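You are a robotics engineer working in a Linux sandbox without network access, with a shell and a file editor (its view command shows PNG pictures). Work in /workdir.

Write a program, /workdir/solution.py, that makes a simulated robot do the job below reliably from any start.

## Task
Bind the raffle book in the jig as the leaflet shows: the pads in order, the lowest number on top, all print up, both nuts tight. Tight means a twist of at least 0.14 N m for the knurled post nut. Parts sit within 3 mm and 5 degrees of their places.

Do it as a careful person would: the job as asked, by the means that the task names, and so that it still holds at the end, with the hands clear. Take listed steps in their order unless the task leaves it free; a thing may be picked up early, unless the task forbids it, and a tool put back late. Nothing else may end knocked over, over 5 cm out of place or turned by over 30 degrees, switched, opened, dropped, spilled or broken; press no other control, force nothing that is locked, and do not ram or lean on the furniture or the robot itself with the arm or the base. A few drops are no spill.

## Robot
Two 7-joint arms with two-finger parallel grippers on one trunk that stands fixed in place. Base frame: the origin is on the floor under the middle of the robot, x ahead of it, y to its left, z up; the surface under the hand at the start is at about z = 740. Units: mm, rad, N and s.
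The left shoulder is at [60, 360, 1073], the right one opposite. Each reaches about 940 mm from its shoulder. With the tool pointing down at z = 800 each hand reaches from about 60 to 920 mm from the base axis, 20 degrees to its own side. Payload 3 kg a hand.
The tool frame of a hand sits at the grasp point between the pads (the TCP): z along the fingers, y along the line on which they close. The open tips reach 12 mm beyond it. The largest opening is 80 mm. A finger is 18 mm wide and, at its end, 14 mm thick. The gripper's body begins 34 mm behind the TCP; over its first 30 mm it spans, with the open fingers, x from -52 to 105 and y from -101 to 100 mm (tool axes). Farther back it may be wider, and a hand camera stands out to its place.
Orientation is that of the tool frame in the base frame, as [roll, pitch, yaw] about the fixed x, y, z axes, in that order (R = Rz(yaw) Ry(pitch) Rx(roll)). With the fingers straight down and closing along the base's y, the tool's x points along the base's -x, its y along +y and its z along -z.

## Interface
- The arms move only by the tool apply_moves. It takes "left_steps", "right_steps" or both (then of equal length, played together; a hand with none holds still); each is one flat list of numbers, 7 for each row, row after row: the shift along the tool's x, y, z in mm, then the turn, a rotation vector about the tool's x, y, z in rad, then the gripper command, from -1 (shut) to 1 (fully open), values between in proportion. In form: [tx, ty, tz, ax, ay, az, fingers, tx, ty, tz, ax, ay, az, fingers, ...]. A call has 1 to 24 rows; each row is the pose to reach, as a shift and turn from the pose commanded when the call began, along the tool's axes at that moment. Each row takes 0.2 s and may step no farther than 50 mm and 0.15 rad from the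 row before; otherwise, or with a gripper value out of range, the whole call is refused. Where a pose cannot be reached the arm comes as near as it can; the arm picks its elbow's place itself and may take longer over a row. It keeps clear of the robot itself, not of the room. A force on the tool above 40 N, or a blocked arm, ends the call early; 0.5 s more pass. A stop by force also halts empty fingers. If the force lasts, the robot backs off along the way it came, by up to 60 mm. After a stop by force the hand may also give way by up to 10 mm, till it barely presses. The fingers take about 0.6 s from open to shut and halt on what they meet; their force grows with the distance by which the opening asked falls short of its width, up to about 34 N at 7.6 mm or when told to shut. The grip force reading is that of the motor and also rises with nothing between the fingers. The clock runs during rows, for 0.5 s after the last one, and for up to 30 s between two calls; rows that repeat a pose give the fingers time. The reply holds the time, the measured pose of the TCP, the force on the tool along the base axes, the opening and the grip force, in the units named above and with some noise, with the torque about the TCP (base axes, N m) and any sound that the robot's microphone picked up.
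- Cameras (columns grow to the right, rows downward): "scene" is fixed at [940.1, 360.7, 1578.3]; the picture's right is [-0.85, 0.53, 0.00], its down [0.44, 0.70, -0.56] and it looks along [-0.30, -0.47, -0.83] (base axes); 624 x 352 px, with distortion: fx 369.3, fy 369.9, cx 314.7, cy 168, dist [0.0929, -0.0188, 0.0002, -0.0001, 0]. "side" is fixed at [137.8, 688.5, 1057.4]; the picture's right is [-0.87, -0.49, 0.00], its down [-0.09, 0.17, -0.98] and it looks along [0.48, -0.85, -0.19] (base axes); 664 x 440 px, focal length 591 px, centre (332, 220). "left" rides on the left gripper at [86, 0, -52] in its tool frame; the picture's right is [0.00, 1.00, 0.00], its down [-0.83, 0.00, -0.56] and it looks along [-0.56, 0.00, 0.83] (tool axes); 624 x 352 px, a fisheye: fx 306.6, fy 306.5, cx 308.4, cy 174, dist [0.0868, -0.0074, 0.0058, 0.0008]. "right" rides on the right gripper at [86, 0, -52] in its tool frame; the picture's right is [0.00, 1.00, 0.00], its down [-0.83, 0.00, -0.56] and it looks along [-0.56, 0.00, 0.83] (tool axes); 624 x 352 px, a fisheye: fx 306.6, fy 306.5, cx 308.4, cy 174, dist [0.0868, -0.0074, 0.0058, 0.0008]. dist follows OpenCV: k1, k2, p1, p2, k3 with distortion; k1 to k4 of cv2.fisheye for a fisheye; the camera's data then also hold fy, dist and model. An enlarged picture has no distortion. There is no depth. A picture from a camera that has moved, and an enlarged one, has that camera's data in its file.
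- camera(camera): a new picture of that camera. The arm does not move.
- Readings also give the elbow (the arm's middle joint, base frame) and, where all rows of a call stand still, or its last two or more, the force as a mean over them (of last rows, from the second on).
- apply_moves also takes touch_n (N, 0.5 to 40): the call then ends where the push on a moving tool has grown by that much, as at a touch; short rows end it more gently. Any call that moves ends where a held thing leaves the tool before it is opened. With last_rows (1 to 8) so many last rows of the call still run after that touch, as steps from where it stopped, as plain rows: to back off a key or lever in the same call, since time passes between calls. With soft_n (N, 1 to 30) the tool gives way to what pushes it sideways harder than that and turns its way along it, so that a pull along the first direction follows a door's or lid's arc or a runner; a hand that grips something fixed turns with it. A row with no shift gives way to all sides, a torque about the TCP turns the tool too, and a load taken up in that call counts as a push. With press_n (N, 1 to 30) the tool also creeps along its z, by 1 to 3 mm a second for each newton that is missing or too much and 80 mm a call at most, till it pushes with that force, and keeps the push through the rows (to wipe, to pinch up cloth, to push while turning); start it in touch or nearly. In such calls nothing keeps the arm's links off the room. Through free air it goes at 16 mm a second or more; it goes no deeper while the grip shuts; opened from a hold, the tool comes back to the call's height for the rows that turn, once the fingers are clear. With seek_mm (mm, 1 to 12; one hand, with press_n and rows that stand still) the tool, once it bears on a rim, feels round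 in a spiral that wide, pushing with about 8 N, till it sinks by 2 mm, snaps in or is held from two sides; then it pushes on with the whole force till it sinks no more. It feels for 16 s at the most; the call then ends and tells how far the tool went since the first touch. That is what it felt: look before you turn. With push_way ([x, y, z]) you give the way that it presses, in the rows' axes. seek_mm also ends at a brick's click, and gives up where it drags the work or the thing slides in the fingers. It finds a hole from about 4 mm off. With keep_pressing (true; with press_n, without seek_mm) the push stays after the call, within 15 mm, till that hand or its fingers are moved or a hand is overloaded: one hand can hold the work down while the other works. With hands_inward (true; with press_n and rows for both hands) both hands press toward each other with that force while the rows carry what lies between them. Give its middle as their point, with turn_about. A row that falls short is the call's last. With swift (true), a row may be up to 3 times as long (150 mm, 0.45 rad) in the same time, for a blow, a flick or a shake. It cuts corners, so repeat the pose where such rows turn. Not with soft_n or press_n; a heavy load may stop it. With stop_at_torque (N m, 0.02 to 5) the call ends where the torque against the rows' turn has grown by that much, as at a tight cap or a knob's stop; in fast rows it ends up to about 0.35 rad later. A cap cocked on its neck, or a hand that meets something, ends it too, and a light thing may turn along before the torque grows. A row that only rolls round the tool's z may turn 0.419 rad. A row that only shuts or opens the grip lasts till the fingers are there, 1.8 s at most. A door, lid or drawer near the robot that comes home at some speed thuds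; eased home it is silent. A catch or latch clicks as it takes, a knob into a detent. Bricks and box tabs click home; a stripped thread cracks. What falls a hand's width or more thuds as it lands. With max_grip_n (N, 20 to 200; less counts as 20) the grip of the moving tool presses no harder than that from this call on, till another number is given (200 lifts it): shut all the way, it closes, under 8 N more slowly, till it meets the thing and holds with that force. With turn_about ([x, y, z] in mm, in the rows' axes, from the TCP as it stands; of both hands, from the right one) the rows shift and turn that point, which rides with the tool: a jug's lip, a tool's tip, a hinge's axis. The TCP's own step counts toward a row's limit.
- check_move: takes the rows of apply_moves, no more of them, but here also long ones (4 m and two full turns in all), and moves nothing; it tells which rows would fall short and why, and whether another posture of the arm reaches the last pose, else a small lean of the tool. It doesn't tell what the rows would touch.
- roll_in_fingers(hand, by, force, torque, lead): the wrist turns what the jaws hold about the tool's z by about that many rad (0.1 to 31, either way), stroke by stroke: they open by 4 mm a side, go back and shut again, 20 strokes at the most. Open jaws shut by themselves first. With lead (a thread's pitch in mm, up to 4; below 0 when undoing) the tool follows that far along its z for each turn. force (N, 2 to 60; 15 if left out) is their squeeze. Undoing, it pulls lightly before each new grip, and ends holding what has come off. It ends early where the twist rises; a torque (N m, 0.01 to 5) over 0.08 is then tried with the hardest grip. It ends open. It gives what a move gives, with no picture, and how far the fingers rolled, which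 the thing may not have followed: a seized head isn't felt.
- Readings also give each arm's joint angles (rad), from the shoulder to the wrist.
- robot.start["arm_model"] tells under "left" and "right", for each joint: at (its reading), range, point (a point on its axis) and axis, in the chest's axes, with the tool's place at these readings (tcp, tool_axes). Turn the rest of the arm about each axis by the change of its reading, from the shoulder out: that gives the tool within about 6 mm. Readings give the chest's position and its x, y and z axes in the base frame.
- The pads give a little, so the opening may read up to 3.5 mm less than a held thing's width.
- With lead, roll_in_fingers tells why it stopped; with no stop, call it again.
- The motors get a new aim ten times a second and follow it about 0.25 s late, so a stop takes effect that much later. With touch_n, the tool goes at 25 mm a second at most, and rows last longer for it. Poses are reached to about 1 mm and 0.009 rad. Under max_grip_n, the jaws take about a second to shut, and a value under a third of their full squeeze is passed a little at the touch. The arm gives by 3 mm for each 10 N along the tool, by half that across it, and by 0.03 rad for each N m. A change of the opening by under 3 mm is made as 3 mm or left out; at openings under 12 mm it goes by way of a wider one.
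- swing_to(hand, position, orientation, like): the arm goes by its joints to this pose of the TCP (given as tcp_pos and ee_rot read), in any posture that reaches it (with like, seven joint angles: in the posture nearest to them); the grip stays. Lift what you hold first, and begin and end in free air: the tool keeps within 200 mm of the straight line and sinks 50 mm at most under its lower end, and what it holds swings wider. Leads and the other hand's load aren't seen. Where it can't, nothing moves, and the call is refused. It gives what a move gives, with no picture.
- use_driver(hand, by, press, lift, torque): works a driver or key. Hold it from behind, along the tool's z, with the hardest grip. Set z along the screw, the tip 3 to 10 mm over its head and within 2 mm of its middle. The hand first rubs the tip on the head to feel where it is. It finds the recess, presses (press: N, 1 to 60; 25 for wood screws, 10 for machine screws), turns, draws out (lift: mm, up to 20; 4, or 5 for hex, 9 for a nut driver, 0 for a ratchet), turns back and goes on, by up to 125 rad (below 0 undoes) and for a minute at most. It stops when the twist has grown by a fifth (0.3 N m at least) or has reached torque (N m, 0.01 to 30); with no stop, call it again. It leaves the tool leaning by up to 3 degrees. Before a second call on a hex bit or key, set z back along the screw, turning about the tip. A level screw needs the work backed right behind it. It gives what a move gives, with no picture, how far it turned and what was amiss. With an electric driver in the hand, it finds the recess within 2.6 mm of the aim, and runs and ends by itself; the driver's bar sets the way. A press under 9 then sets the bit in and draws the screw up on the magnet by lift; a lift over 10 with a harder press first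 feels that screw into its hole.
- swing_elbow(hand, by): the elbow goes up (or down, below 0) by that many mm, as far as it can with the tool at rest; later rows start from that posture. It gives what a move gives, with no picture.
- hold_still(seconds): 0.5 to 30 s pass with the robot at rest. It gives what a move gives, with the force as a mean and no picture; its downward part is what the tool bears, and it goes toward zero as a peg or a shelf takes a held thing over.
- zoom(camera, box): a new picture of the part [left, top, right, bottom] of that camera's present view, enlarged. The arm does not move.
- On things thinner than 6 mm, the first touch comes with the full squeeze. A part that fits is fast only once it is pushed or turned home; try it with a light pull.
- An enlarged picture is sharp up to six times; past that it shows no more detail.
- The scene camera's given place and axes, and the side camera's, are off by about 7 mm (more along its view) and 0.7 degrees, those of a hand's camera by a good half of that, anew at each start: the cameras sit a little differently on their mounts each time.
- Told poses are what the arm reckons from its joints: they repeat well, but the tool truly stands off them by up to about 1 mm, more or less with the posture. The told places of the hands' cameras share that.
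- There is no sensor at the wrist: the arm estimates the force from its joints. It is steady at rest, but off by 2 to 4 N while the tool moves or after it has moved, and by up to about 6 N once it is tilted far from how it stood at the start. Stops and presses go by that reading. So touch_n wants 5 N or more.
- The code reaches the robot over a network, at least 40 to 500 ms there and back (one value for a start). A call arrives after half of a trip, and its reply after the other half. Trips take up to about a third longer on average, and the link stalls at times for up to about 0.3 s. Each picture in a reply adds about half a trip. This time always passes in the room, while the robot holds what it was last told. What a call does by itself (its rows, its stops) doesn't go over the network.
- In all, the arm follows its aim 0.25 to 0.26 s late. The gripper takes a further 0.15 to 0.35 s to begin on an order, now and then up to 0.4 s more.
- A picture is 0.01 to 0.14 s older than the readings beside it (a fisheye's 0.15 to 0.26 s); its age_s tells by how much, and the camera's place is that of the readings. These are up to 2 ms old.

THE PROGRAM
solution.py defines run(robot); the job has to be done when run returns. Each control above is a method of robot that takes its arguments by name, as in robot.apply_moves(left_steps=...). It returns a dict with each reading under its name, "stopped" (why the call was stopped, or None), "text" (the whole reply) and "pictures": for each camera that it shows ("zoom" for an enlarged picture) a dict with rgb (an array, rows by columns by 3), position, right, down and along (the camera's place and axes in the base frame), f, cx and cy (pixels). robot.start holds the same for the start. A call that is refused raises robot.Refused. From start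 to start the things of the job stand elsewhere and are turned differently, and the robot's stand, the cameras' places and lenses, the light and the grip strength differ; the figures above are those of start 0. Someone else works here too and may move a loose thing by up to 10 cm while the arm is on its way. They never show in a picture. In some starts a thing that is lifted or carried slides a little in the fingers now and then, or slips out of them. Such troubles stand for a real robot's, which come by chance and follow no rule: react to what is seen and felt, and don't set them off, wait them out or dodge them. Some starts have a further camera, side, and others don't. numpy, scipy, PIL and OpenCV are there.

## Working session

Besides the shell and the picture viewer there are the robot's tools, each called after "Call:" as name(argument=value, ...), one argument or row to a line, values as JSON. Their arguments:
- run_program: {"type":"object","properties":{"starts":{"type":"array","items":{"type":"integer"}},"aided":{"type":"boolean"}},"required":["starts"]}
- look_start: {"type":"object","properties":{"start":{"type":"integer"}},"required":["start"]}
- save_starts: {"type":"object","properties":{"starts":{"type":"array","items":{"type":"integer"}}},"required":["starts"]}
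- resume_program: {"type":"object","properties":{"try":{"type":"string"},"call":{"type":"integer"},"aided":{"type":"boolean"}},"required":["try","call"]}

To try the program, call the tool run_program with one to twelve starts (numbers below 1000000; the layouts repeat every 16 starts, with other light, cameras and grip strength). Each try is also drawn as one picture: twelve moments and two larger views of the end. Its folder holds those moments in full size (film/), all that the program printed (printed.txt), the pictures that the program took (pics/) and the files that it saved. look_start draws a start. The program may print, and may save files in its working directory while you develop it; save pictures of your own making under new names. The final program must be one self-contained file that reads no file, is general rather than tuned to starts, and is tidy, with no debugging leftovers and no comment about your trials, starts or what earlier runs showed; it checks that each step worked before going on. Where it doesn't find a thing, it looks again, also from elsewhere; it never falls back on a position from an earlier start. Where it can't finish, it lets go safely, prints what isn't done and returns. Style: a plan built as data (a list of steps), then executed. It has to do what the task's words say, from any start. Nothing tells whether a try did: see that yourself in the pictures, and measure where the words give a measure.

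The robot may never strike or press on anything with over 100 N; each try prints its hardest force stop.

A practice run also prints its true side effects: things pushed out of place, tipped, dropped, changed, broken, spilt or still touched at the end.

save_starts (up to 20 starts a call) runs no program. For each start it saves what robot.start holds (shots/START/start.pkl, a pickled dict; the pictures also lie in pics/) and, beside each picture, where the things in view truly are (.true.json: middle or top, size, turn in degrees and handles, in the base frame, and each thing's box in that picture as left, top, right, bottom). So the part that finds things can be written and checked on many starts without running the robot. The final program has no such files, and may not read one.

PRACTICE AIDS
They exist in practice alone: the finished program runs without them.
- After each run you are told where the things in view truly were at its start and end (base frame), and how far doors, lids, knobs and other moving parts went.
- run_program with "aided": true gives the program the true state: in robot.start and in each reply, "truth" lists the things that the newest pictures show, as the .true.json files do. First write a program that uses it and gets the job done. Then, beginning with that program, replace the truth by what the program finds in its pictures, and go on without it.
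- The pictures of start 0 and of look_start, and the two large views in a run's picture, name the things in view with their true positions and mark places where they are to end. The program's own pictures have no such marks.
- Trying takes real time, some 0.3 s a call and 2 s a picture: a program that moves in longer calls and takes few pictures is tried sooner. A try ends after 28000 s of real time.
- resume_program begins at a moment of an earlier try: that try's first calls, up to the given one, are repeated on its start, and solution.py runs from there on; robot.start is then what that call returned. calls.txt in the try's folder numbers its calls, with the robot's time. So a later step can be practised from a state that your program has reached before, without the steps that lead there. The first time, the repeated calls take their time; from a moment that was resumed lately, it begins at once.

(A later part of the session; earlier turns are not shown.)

View /workdir/v/a.png

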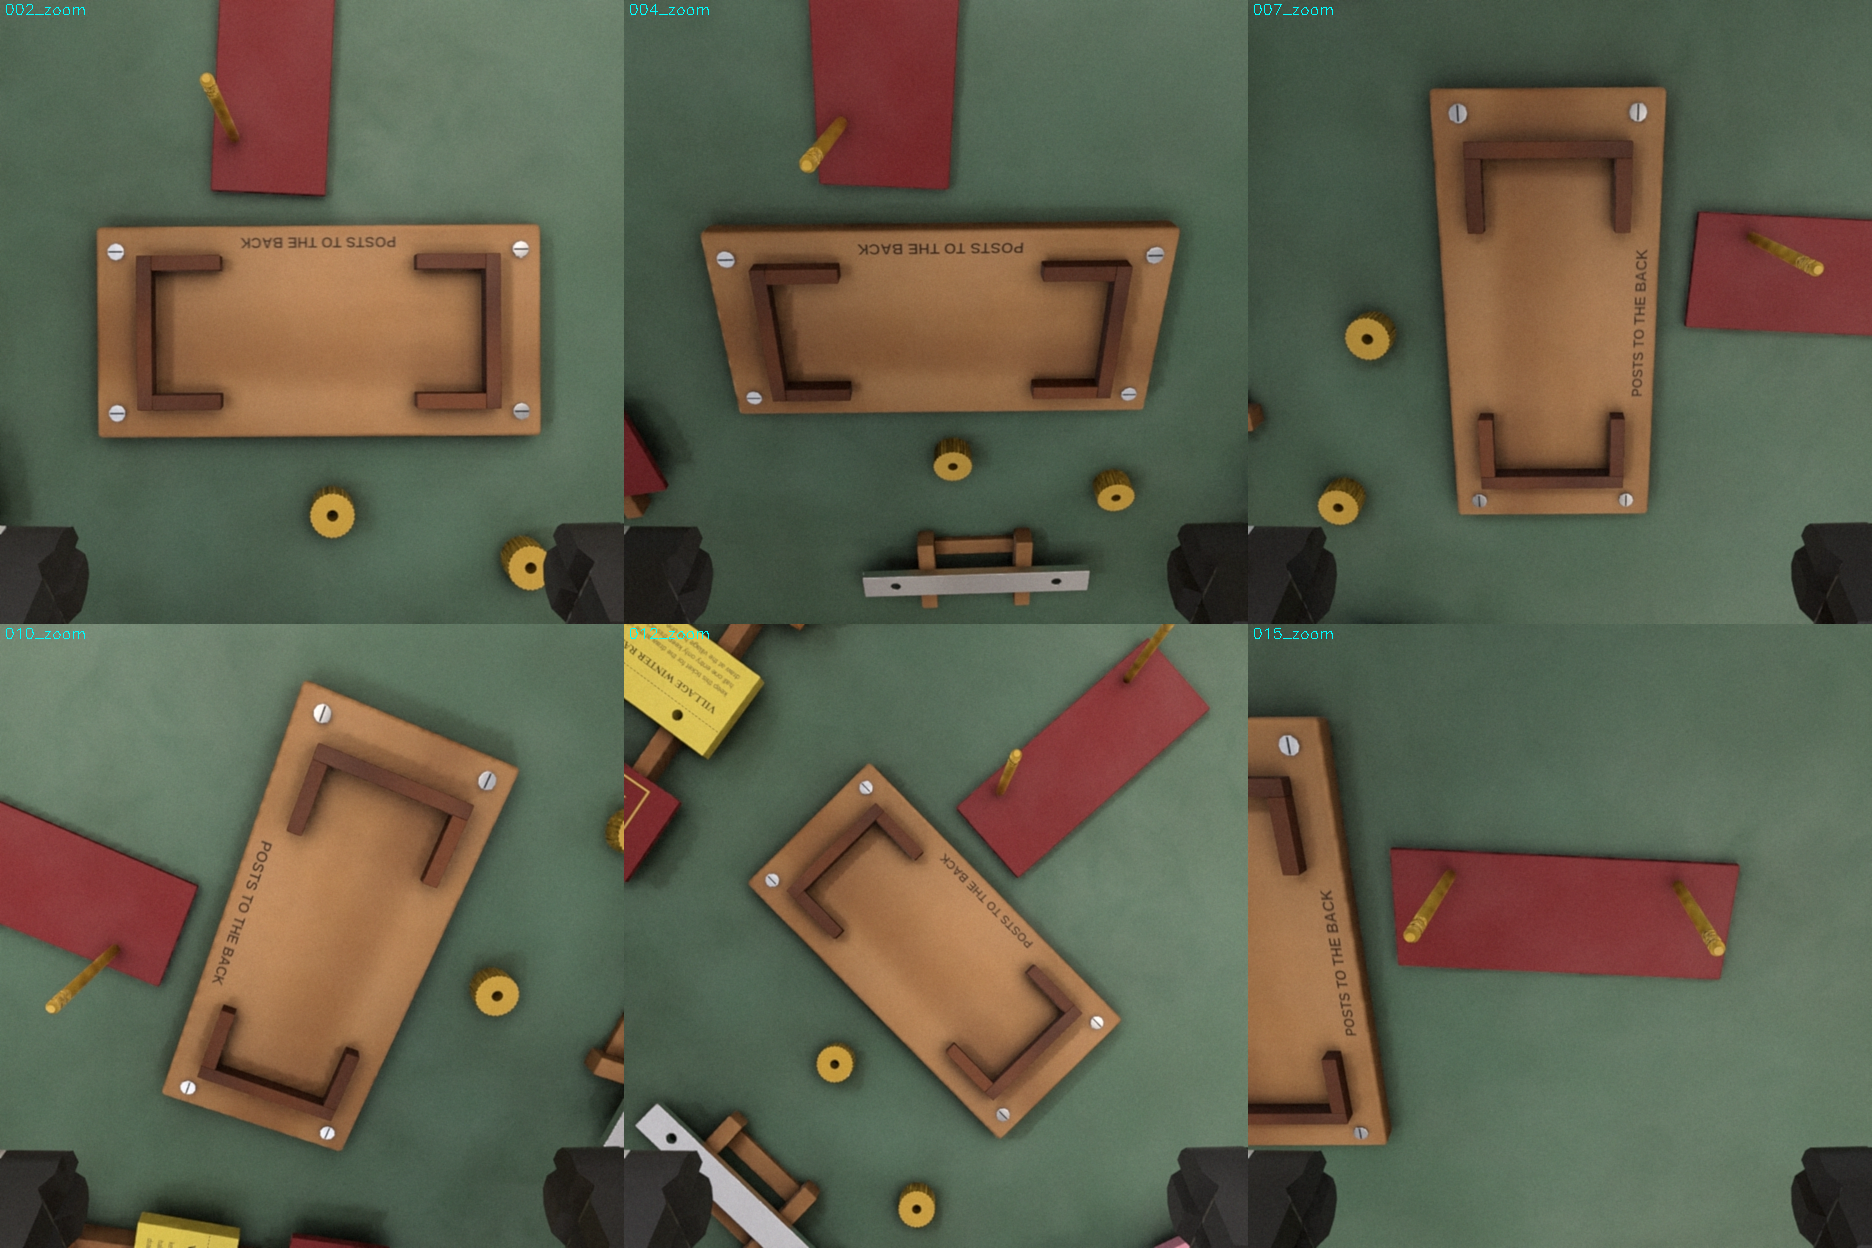

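View /workdir/v/b.png

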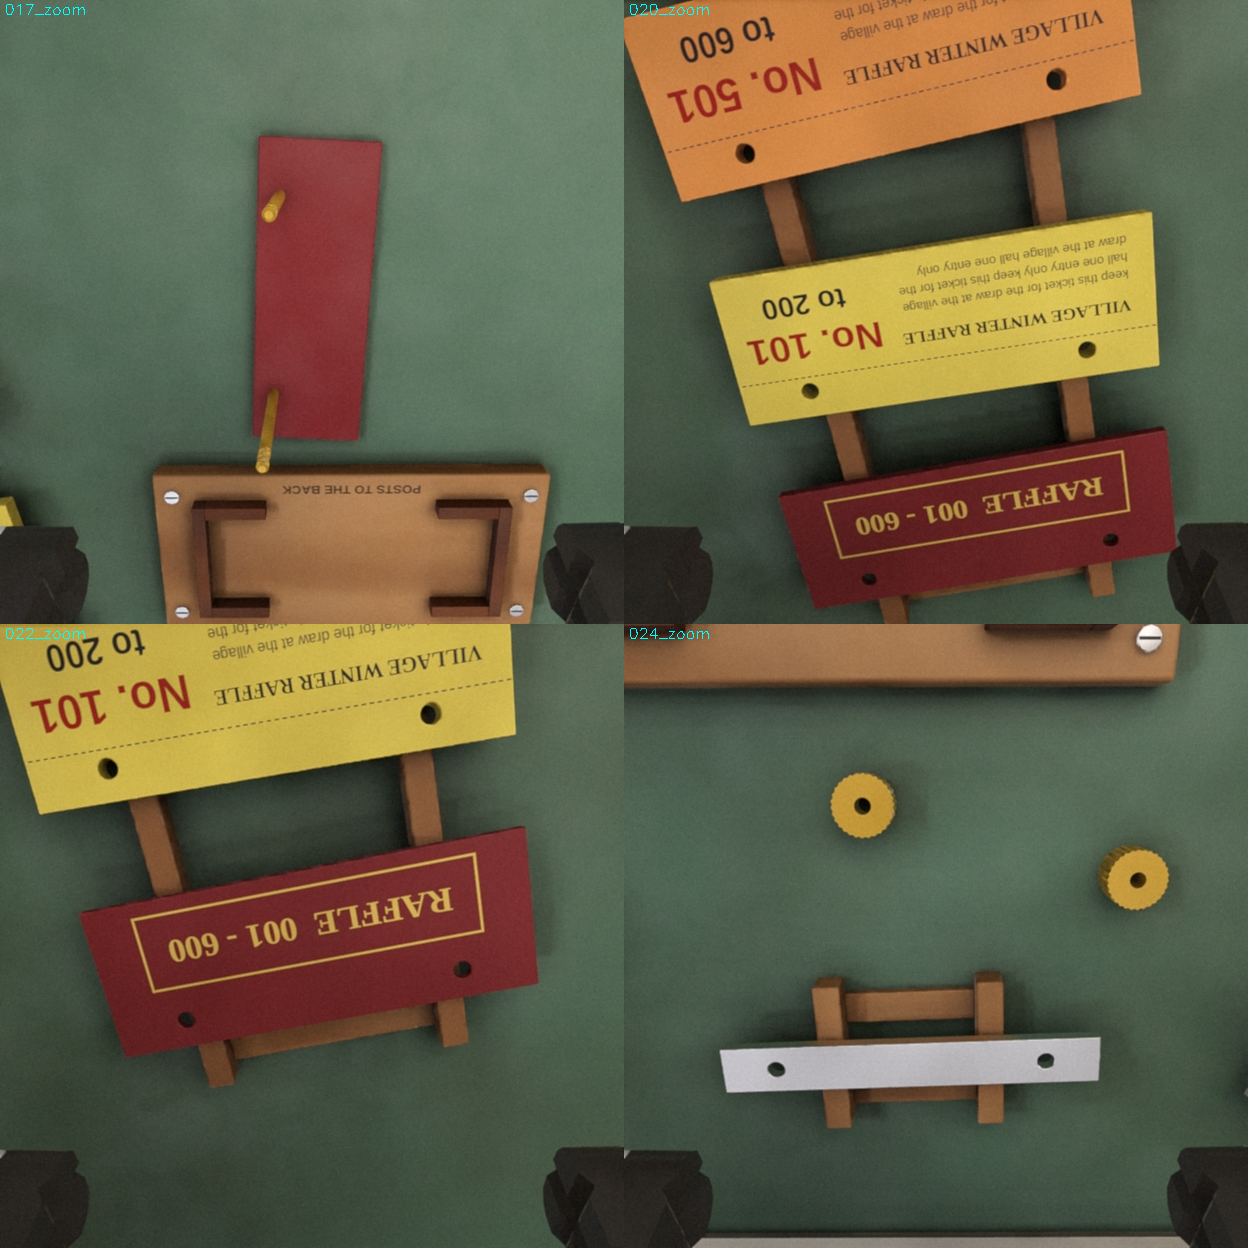

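View /workdir/v/c.png

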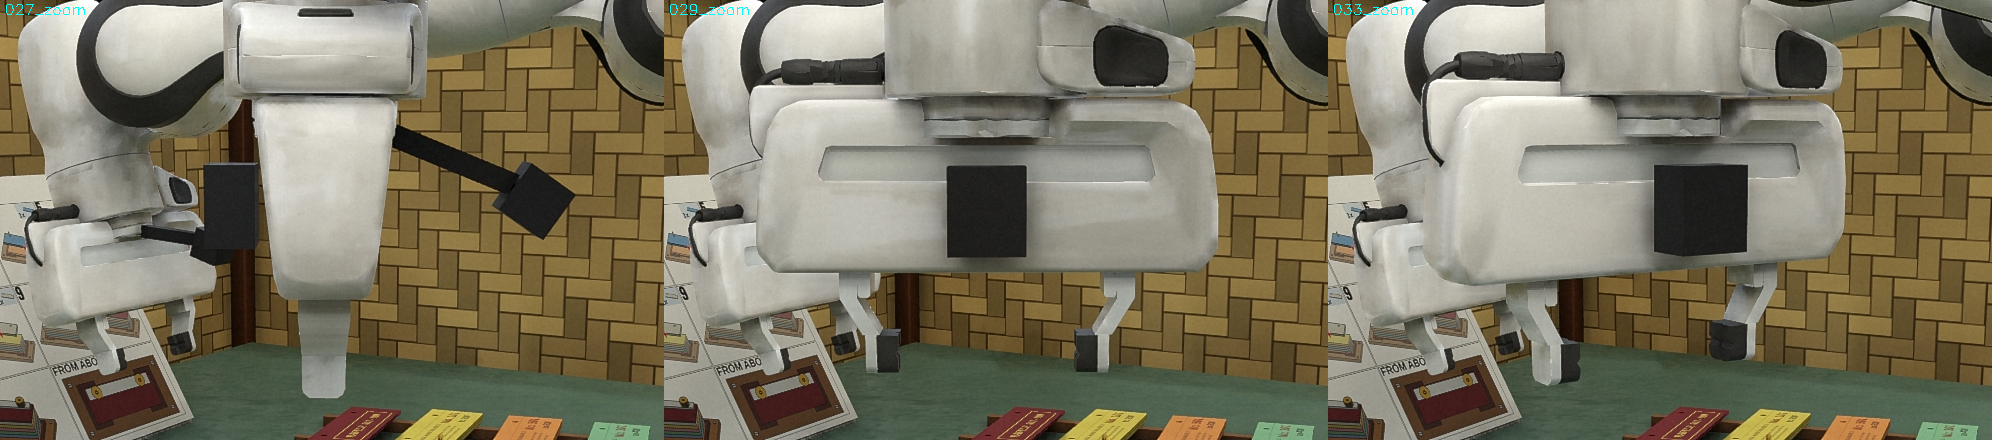

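```bash
cd /workdir; cat > ba.py <<'EOF'
import pickle,numpy as np,cv2
from scipy.optimize import least_squares
from scipy.spatial.transform import Rotation as Rot
LOG=pickle.load(open('runs/004_start0/log.pkl','rb'))
def cam(p,x):
    R=np.array([p['right'],p['down'],p['along']]).T
    u,_,v=np.linalg.svd(R); R=u@v
    return np.array(p['position'])+R@x[:3],R@Rot.from_rotvec(x[3:6]).as_matrix()
def proj(p,x,P):
    c,R=cam(p,x); q=(np.atleast_2d(P)-c)@R
    return q[:,:2]/q[:,2:]*p['f']+[p['cx'],p['cy']]
def back(p,x,uv,z):
    c,R=cam(p,x); uv=np.atleast_2d(uv); d=np.c_[(uv-[p['cx'],p['cy']])/p['f'],np.ones(len(uv))]@R.T
    return c+d*((z-c[2])/d[:,2])[:,None]
def screws(p):
    im=p['rgb'].astype(np.float32); 
    b=im[...,2]
    m=((b>135)&(im[...,0]<b*1.25)).astype(np.uint8)
    m=cv2.morphologyEx(m,cv2.MORPH_CLOSE,np.ones((5,5),np.uint8))
    cs,_=cv2.findContours(m,cv2.RETR_EXTERNAL,cv2.CHAIN_APPROX_NONE)
    out=[]
    for c in cs:
        if 60<cv2.contourArea(c)<500:
            M=cv2.moments(cv2.convexHull(c)); out.append((M['m10']/M['m00'],M['m01']/M['m00']))
    return np.array(out)
S0=np.array([[563,-215,753],[563,-30,753],[637,-215,753],[637,-30,753]],float)
obs=[]
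for l in LOG[:7]:
    p=l['pic']; s=screws(p); g=proj(p,np.zeros(6),S0)
    for i in range(4):
        d=np.linalg.norm(s-g[i],axis=1)
        if d.min()<35: obs.append((p,i,s[d.argmin()]))
def res(v): return np.concatenate([proj(p,v,v[6:].reshape(4,3)[i])[0]-uv for p,i,uv in obs])
r=least_squares(res,np.r_[np.zeros(6),S0.ravel()],loss='soft_l1',x_scale='jac'); X=r.x[:6]; S=r.x[6:].reshape(4,3)
if __name__=='__main__':
    print(len(obs),X.round(4),S.round(2),res(r.x).reshape(-1,2).round(1).T)
    print(np.linalg.norm(S[:,None]-S,axis=2).round(2))
    def ortho(p,c,z,w,h,k=6):
        u,v=np.meshgrid((np.arange(w*k)-w*k/2)/k,(np.arange(h*k)-h*k/2)/k)
        P=np.c_[c[0]-v.ravel(),c[1]-u.ravel(),np.full(u.size,z)]
        q=proj(p,X,P).astype(np.float32).reshape(h*k,w*k,2)
        return cv2.remap(p['rgb'],q[...,0],q[...,1],cv2.INTER_CUBIC)[:,:,::-1]
    c=S.mean(0)
    print(c)
    rows=[]
    for z in (752,758,760,762):
        a=np.mean([ortho(l['pic'],c,z,220,110,4) for l in LOG[:5]],axis=0).astype(np.uint8); rows.append(a)
    cv2.imwrite('v/a.png',np.vstack([np.hstack(rows[:2]),np.hstack(rows[2:])]))
EOF
python3 ba.py
```

```text
25 [-8.8490e-01 -4.8390e+00  6.2134e+00 -1.2000e-03 -6.0000e-04  5.3000e-03] [[ 566.33 -215.39  753.25]
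 [ 566.39  -25.2   752.94]
 [ 642.39 -215.4   753.23]
 [ 642.54  -25.06  752.73]] [[-0.7 -0.2 -0.2 -0.4  0.3  0.4  0.1  0.2 -0.2 -0.3 -0.3 -0.1  0.1 -0.5
   0.2 -0.   0.1  0.1  0.2  0.4  0.5  0.   0.1 -0.1  0.1]
 [ 0.2 -0.   0.3  0.  -0.   0.  -0.2 -0.3  0.2 -0.3  0.1 -0.3  0.1 -0.6
   0.1 -0.3 -0.3 -0.2 -0.1 -0.1  0.1  0.5  0.4  0.4  0.2]]
[[  0.   190.2   76.07 205.03]
 [190.2    0.   204.82  76.16]
 [ 76.07 204.82   0.   190.34]
 [205.03  76.16 190.34   0.  ]]
[ 604.41125782 -120.25988029  753.03725471]
```

View /workdir/v/a.png

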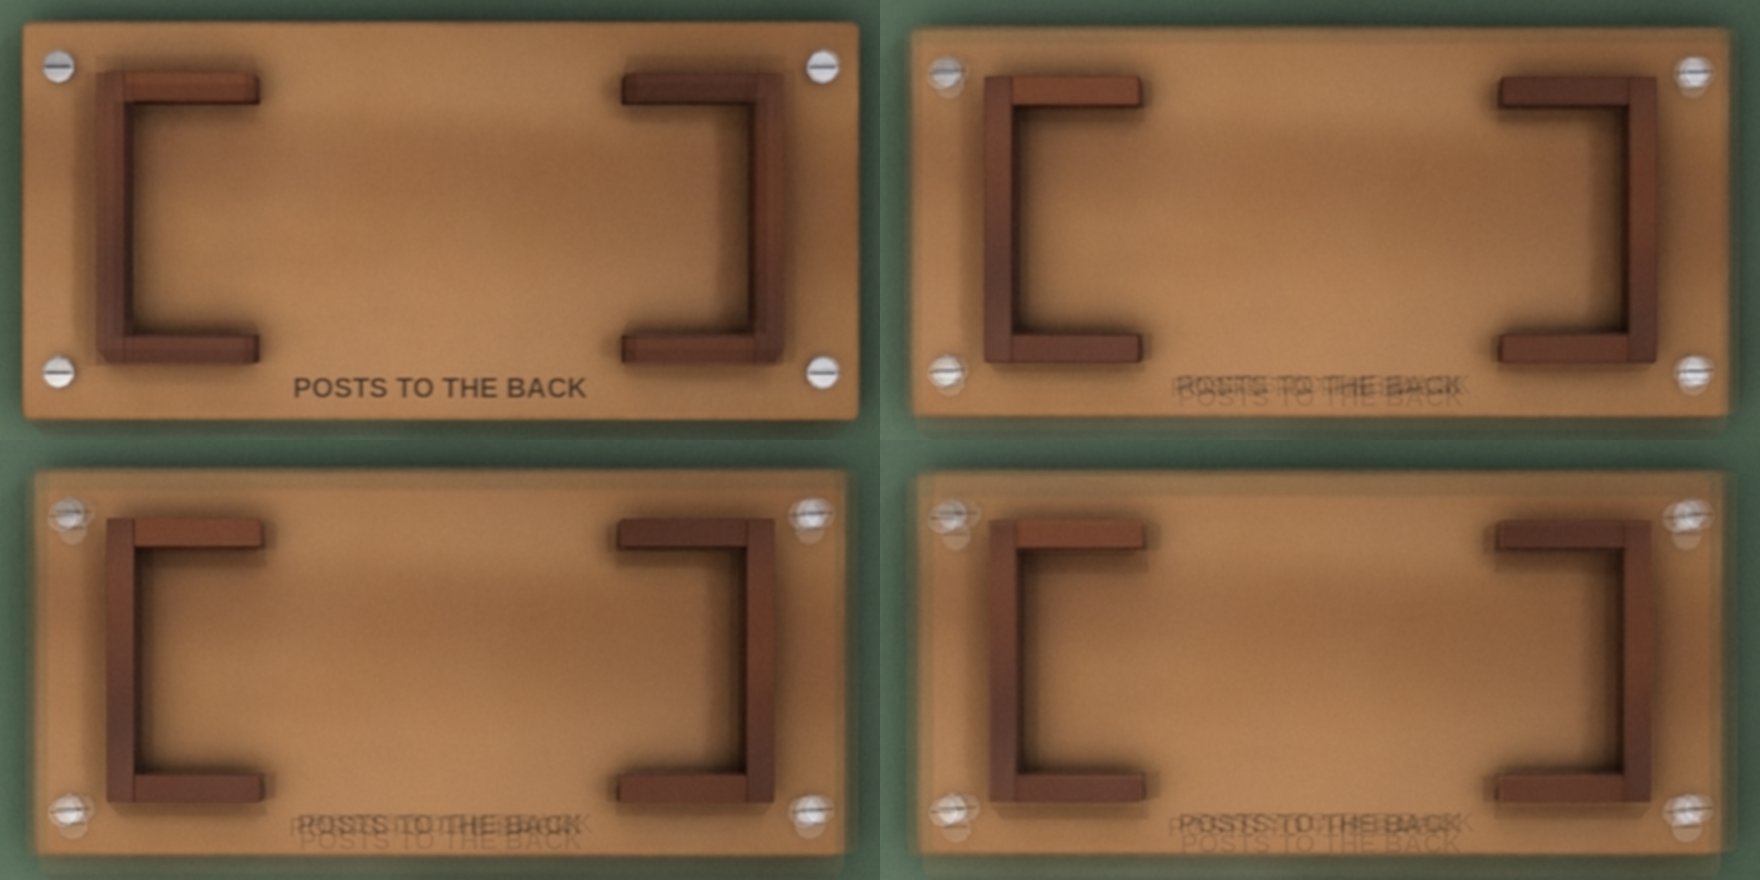

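```bash
cd /workdir; cat > m1.py <<'EOF'
from ba import *
def ortho(p,c,yaw,z,w,h,k=6):
    u,v=np.meshgrid((np.arange(w*k)-w*k/2+.5)/k,(np.arange(h*k)-h*k/2+.5)/k)
    a=np.radians(yaw); ex=np.array([np.cos(a),np.sin(a),0]); ey=np.array([-np.sin(a),np.cos(a),0])
    P=np.array([c[0],c[1],z])+u.reshape(-1,1)*ex-v.reshape(-1,1)*ey
    q=proj(p,X,P).astype(np.float32).reshape(h*k,w*k,2)
    return cv2.remap(p['rgb'],q[...,0],q[...,1],cv2.INTER_CUBIC)[:,:,::-1].copy()
def grid(im,k):
    h,w=im.shape[:2]
    for x in range(-200,200,10):
        cv2.line(im,(int(w/2+x*k),0),(int(w/2+x*k),12),(255,255,255)); cv2.putText(im,str(x),(int(w/2+x*k)-8,24),0,0.35,(255,255,255))
        cv2.line(im,(0,int(h/2-x*k)),(12,int(h/2-x*k)),(255,255,255)); cv2.putText(im,str(x),(14,int(h/2-x*k)+4),0,0.35,(255,255,255))
    return im
if __name__=='__main__':
    c=S.mean(0)
    a=np.mean([ortho(l['pic'],c,-90,760,180,80,10) for l in LOG[:5]],axis=0)
    np.set_printoptions(linewidth=200)
    def peaks(pr,k=10):
        g=np.abs(np.diff(pr)); n=len(pr)
        return [(round((i+1-n/2)/k,1),round(g[i],1)) for i in range(3,len(g)-3) if g[i]==g[i-3:i+4].max() and g[i]>1.5]
    print(peaks(a[300:500,:,2].mean(0))); print(peaks(a[:,220:400,2].mean(1)));print(peaks(a[:,-400:-220,2].mean(1)));print(peaks(a[60:100,:,2].mean(0)))
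    ims=[grid(ortho(LOG[7]['pic'],[605,-370],-81,760,170,70,8),8),grid(ortho(LOG[8]['pic'],[690,-353],-79,756,170,70,8),8),grid(ortho(LOG[9]['pic'],[786,-100],-88,757,170,70,8),8)]
    cv2.imwrite('v/a.png',np.vstack(ims))
    cv2.imwrite('v/b.png',np.vstack([grid(ortho(LOG[i]['pic'],[462,-140],177,744,170,70,8),8) for i in (5,6)]))
    cv2.imwrite('v/c.png',cv2.resize(LOG[5]['pic']['rgb'][220:350,140:500,::-1],None,fx=5,fy=5,interpolation=cv2.INTER_CUBIC))
EOF
python3 m1.py
```

```text
[(-83.7, np.float64(2.0)), (-76.8, np.float64(4.0)), (-74.6, np.float64(2.2)), (-71.7, np.float64(1.6)), (72.2, np.float64(1.6)), (74.5, np.float64(1.8)), (76.8, np.float64(4.3))]
[(-28.6, np.float64(5.5)), (-27.6, np.float64(1.5)), (25.9, np.float64(1.7)), (26.4, np.float64(1.8)), (28.7, np.float64(2.6)), (38.9, np.float64(1.9))]
[(-35.7, np.float64(1.9)), (-28.6, np.float64(3.7)), (-27.2, np.float64(2.6)), (-23.4, np.float64(1.7)), (26.0, np.float64(1.9)), (26.4, np.float64(1.9)), (28.8, np.float64(2.0)), (38.8, np.float64(1.6))]
[(-88.6, np.float64(1.8)), (-83.6, np.float64(3.3)), (-77.1, np.float64(2.1)), (-76.3, np.float64(3.6)), (-45.1, np.float64(2.6)), (-43.9, np.float64(2.4)), (-41.0, np.float64(1.9)), (-40.6, np.float64(1.9)), (41.5, np.float64(2.1)), (43.9, np.float64(3.3)), (45.1, np.float64(2.1)), (77.1, np.float64(1.6)), (83.7, np.float64(2.7)), (88.7, np.float64(1.7))]
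```

View /workdir/v/a.png

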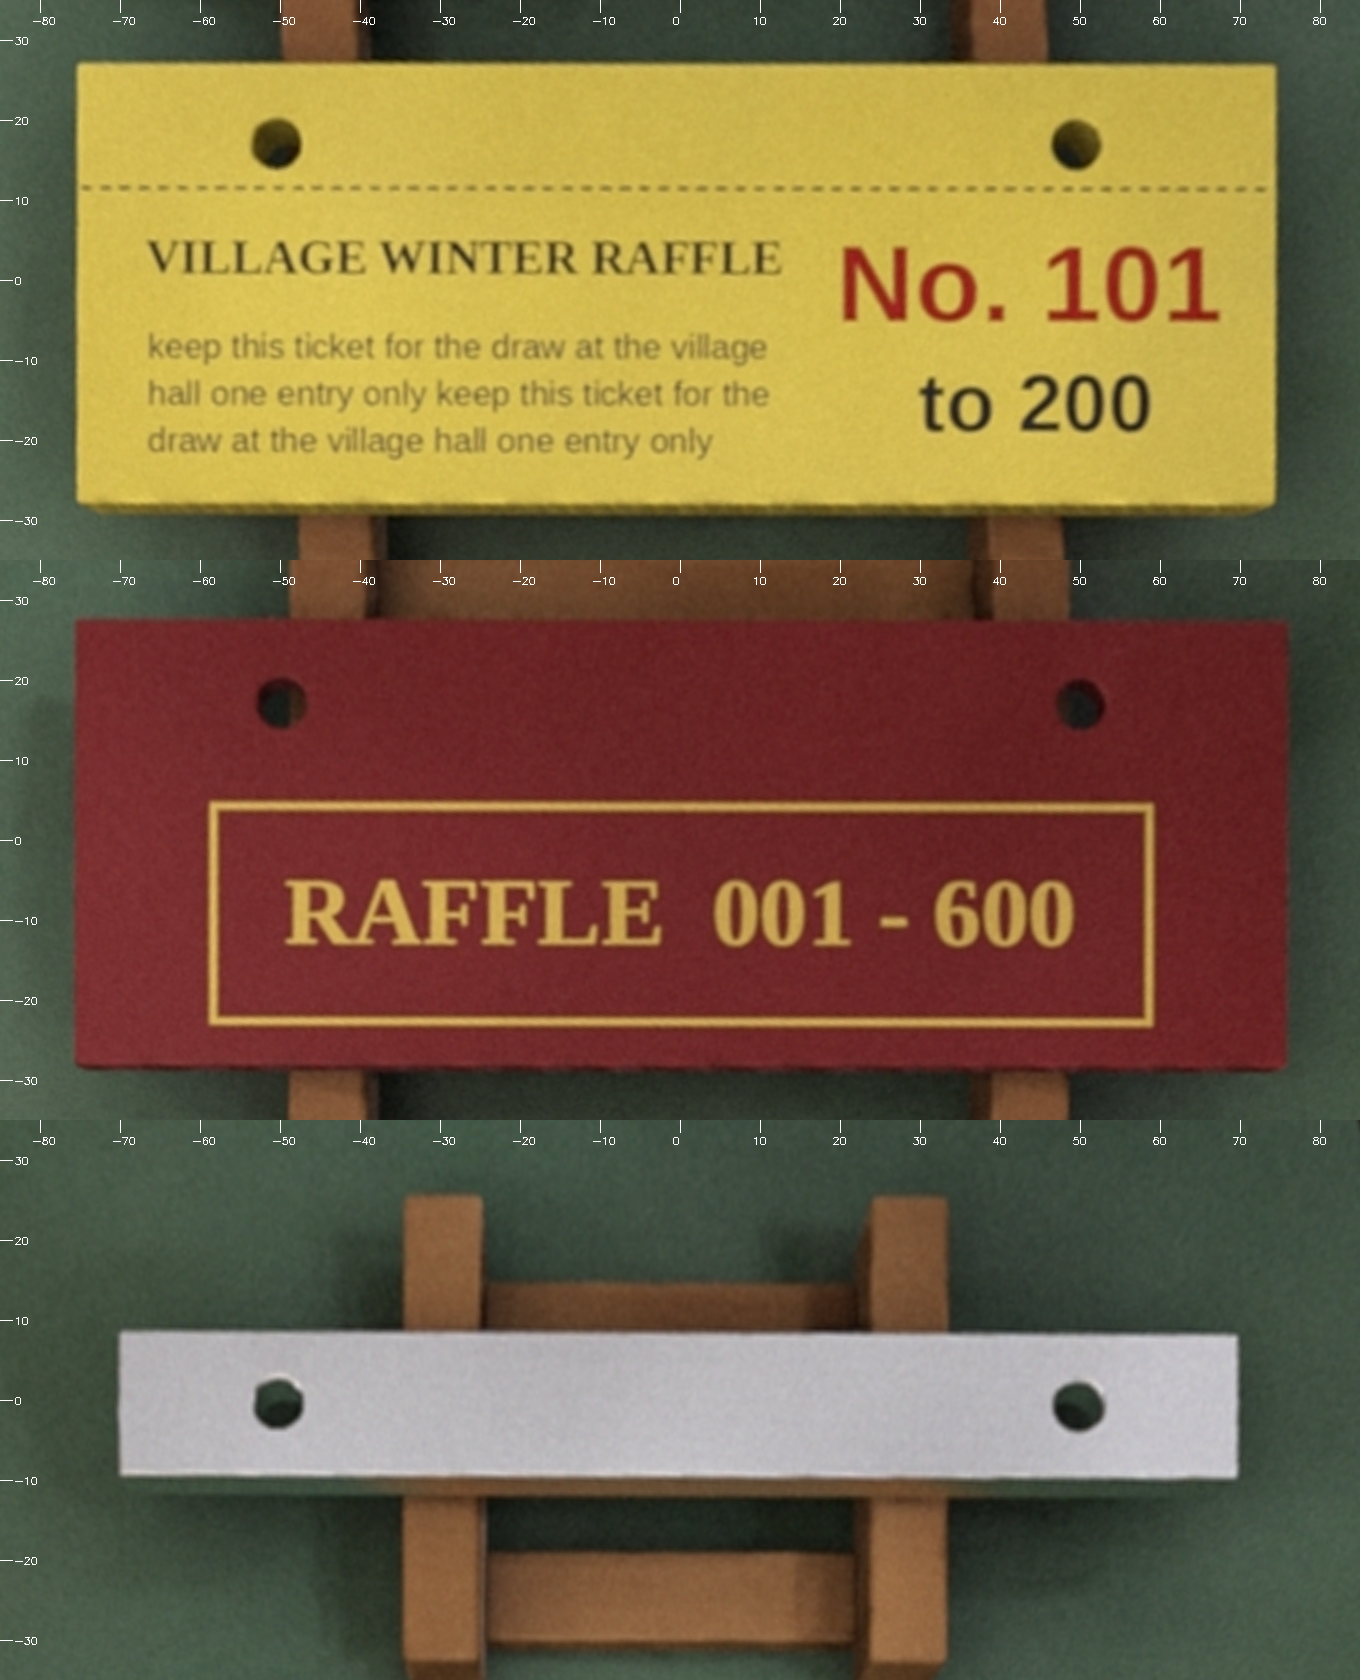

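View /workdir/v/b.png

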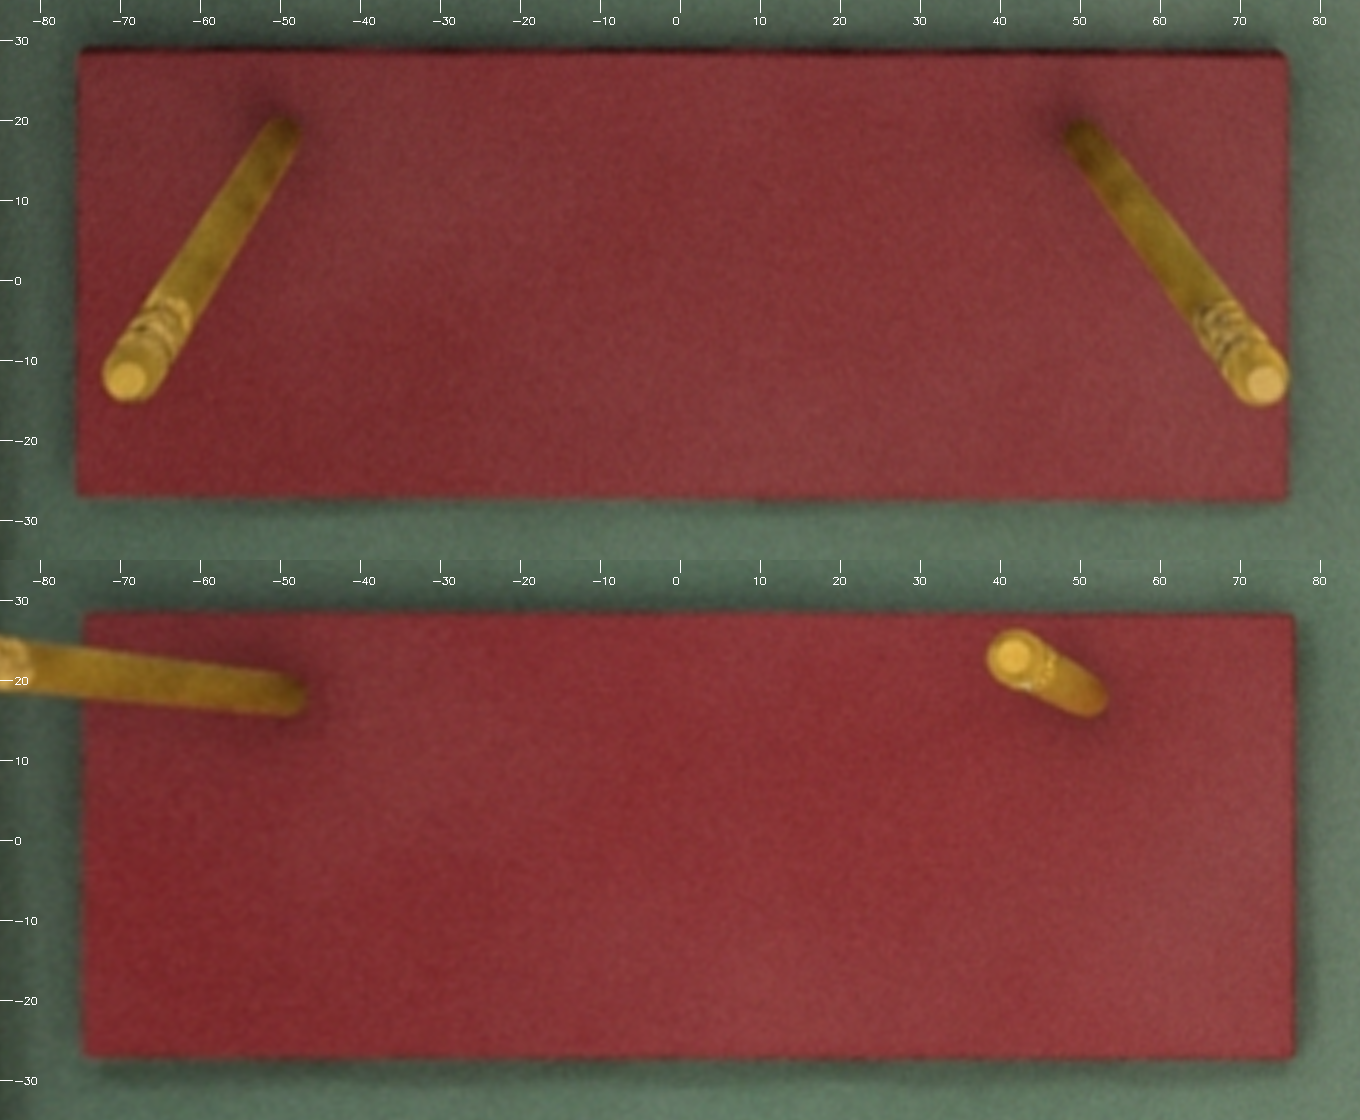

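View /workdir/v/c.png

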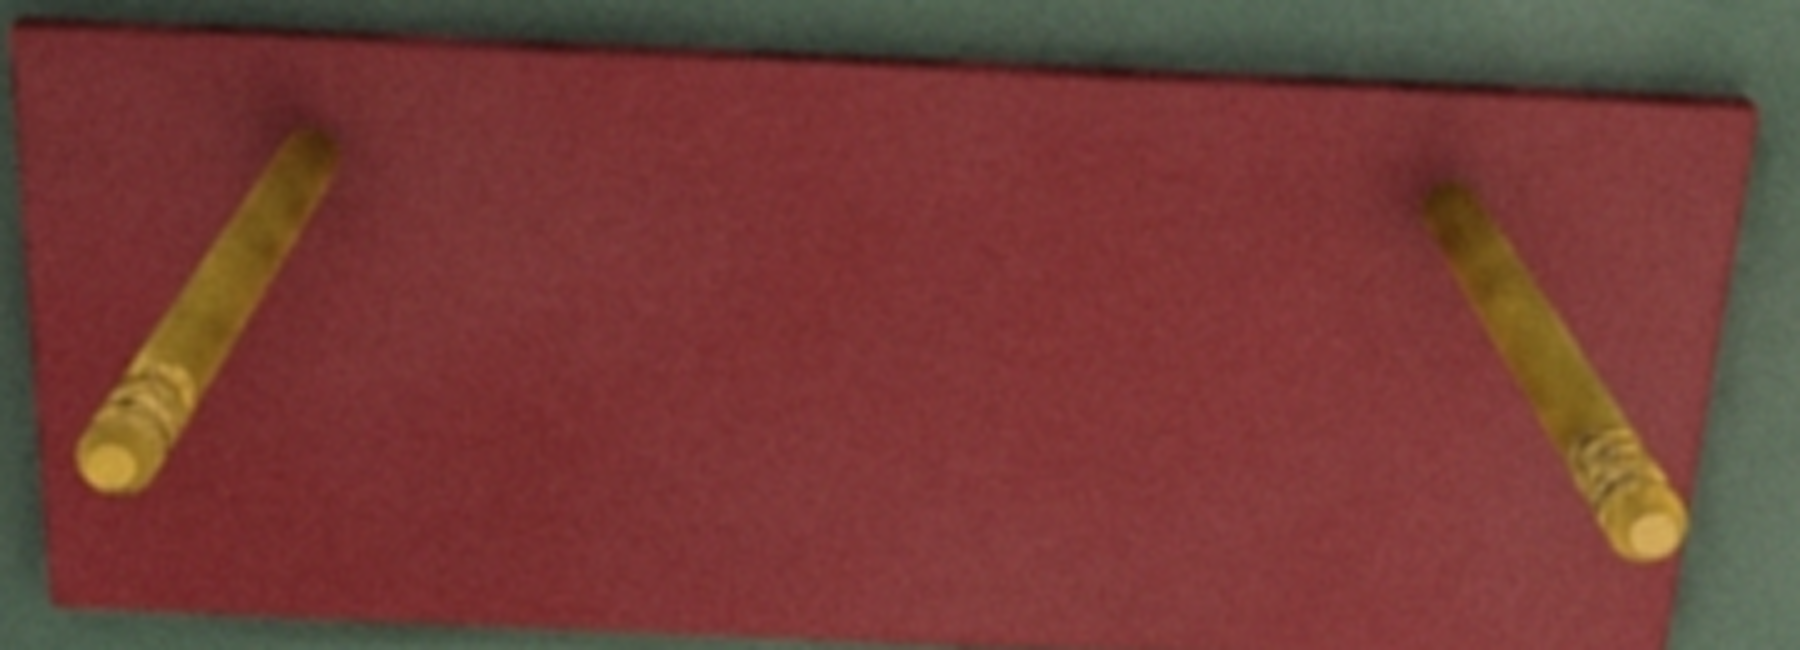

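```bash
cd /workdir; cat > base.py <<'EOF'
import numpy as np, cv2, pickle, math, time
from scipy.spatial.transform import Rotation as Rot
np.set_printoptions(precision=2,suppress=True,linewidth=200)
def rz(a): return Rot.from_rotvec([0,0,a]).as_matrix()
def ry(a): return Rot.from_rotvec([0,a,0]).as_matrix()
def rx(a): return Rot.from_rotvec([a,0,0]).as_matrix()
def down(yaw): return rz(yaw)@np.diag([-1.,1.,-1.])
CAM=np.array([86.,0,-52])
LOG=[]
def lookpose(target,dist,yaw,tilt):
    R=down(yaw)@ry(tilt)
    al=R@np.array([-0.561,0,0.828])
    return np.array(target)-al*dist-R@CAM,R
class Arm:
    def __init__(s,robot,side):
        s.r=robot; s.side=side; s.read(robot.start); s.g=s.w/40-1
    def read(s,rep):
        s.rep=rep
        s.p=np.array(rep[s.side+'_tcp_pos'],float); s.R=Rot.from_euler('xyz',rep[s.side+'_ee_rot']).as_matrix()
        s.w=rep[s.side+'_width']; s.F=np.array(rep[s.side+'_contact_force']); s.gf=rep[s.side+'_grasp_force']
        return rep
    def rows(s,rows,**kw):
        return s.read(s.r.apply_moves(**{s.side+'_steps':[float(v) for r in rows for v in r]},**kw))
    def go(s,p,R=None,w=None,step=40,hold=0,**kw):
        R=s.R if R is None else R
        if w is not None: s.g=w/40-1
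        p=np.array(p,float)
        for _ in range(6):
            d=s.R.T@(p-s.p); w=Rot.from_matrix(s.R.T@R).as_rotvec()
            n=max(1,math.ceil(np.linalg.norm(d)/step),math.ceil(np.linalg.norm(w)/0.14))
            m=min(n,24-hold)
            rep=s.rows([[*(d*i/n),*(w*i/n),s.g] for i in list(range(1,m+1))+[m]*hold],**kw)
            if rep['stopped'] or m==n: break
        print(s.side,'t',rep['t'],'to',p,'err',s.p-p,Rot.from_matrix(s.R@R.T).as_rotvec()*1000,'F',s.F,'w',s.w,s.gf,rep['stopped'] or '', extra(rep))
        return rep
    def settle(s,p,R=None,n=3):
        R=s.R if R is None else R
        for i in range(n):
            if np.linalg.norm(s.p-p)<0.25 and Rot.from_matrix(s.R@R.T).magnitude()<0.002: break
            s.go(p,R)
    def grip(s,w,**kw):
        s.g=w/40-1
        rep=s.rows([[0,0,0,0,0,0,s.g]]*2,**kw); print(s.side,'grip',w,'t',rep['t'],s.w,s.gf,s.F,s.p,extra(rep))
    def zoom(s,tag,box):
        rep=s.r.zoom(camera=s.side,box=box)
        LOG.append(dict(tag=tag,pic=rep['pictures']['zoom'],p=s.p,R=s.R,side=s.side,truth=rep.get('truth'),w=s.w))
        pickle.dump(LOG,open('log.pkl','wb'))
        return rep
def extra(rep):
    return ' | '.join(l for l in rep['text'].split('\n') if not l.startswith(('t:','left_','right_','chest','right joints','left joints')))
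def truth(rep,name):
    T=rep['truth']
    if isinstance(T,dict): T=T.get('things',T)
    return [t for t in T if t['name'].startswith(name)]
EOF
cat base.py > solution.py; cat >> solution.py <<'EOF'
def run(robot):
    R=Arm(robot,'right'); L=Arm(robot,'left')
    print(str(robot.start['truth'])[:600])
    J=np.array([604.4,-120.3,752]); RJ=rz(-math.pi/2)
    yb=math.radians(177); B=np.array([462,-140,740])+rz(yb)@[0.8,0.55,0]
    post=B+rz(yb)@[50,17.5,60]
    Rg=down(yb-math.pi*1.5)
    R.go(post+[0,0,60],Rg,w=30); R.settle(post+[0,0,60],Rg)
    R.zoom('board_pre',[112,0,512,352])
    R.go(post,Rg,step=15); R.settle(post,Rg)
    R.grip(0)
    R.go(post+[0,0,60],Rg,step=15,hold=3)
    rep=R.zoom('board_held',[0,0,624,352]); print(truth(rep,'back'))
    rep=R.zoom('board_held',[60,30,360,330])
    tp=J+RJ@[50,17.5,60]; Rp=down(0)
    R.go(tp+[0,0,50],Rp); R.go(tp+[0,0,14],Rp,step=15); R.settle(tp+[0,0,14],Rp)
    rep=R.zoom('board_held',[0,0,624,352]); print(truth(rep,'back'))
    rep=R.zoom('board_held',[262,30,562,330]); print(truth(rep,'back'))
    R.go(tp+[0,0,-3],Rp,step=3,touch_n=6); R.rows([[0,0,0,0,0,0,-1]]*3); print(R.p,R.F)
    R.grip(30)
    R.go(tp+[0,0,60],Rp)
    R.go(*lookpose(J+[0,0,30],220,1.57,0.3),w=80); rep=R.zoom('seated',[158,24,458,324]); print(truth(rep,'back'))
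    # orange pad
    for name,c,y,k in (('orange',[520,-386],-78,0),):
        y=math.radians(y); P=np.array([*c,752.])
        g=np.array([8,0,12.7]); Rg=down(y+math.pi)
        gp=P+rz(y)@g
        R.go(gp+[0,0,100],Rg,w=68); R.go(gp+[0,0,50],Rg); R.settle(gp+[0,0,50],Rg)
        R.zoom('pad_pre',[112,0,512,352])
        R.go(gp,Rg,step=15); R.settle(gp,Rg); R.grip(0)
        R.go(gp+[0,0,90],Rg,step=15,hold=3)
        rep=R.zoom('pad_held',[112,0,512,352]);print(truth(rep,name))
        tp=J+RJ@g+[0,0,4+8*k]; Rp=down(math.pi/2); top=np.array([tp[0],tp[1],826+12.7])
        R.go(top+[0,0,15],Rp); R.settle(top+[0,0,5],Rp)
        rep=R.zoom('pad_held',[132,100,492,352]);print(truth(rep,name))
        R.go(top+[0,0,-12],Rp,step=3,touch_n=6)
        rep=R.zoom('pad_on',[132,100,492,352]);print(truth(rep,name))
        R.go(tp+[0,0,-3],Rp,step=4,touch_n=8); R.rows([[0,0,0,0,0,0,-1]]*3); print(R.p,R.F)
        robot.zoom(camera='side',box=[240,200,420,340])
        R.grip(66)
        R.go(top+[0,0,30],Rp)
        rep=R.zoom('pad_done',[112,0,512,352]);print(truth(rep,name))
EOF
```

```text
(no output)
```

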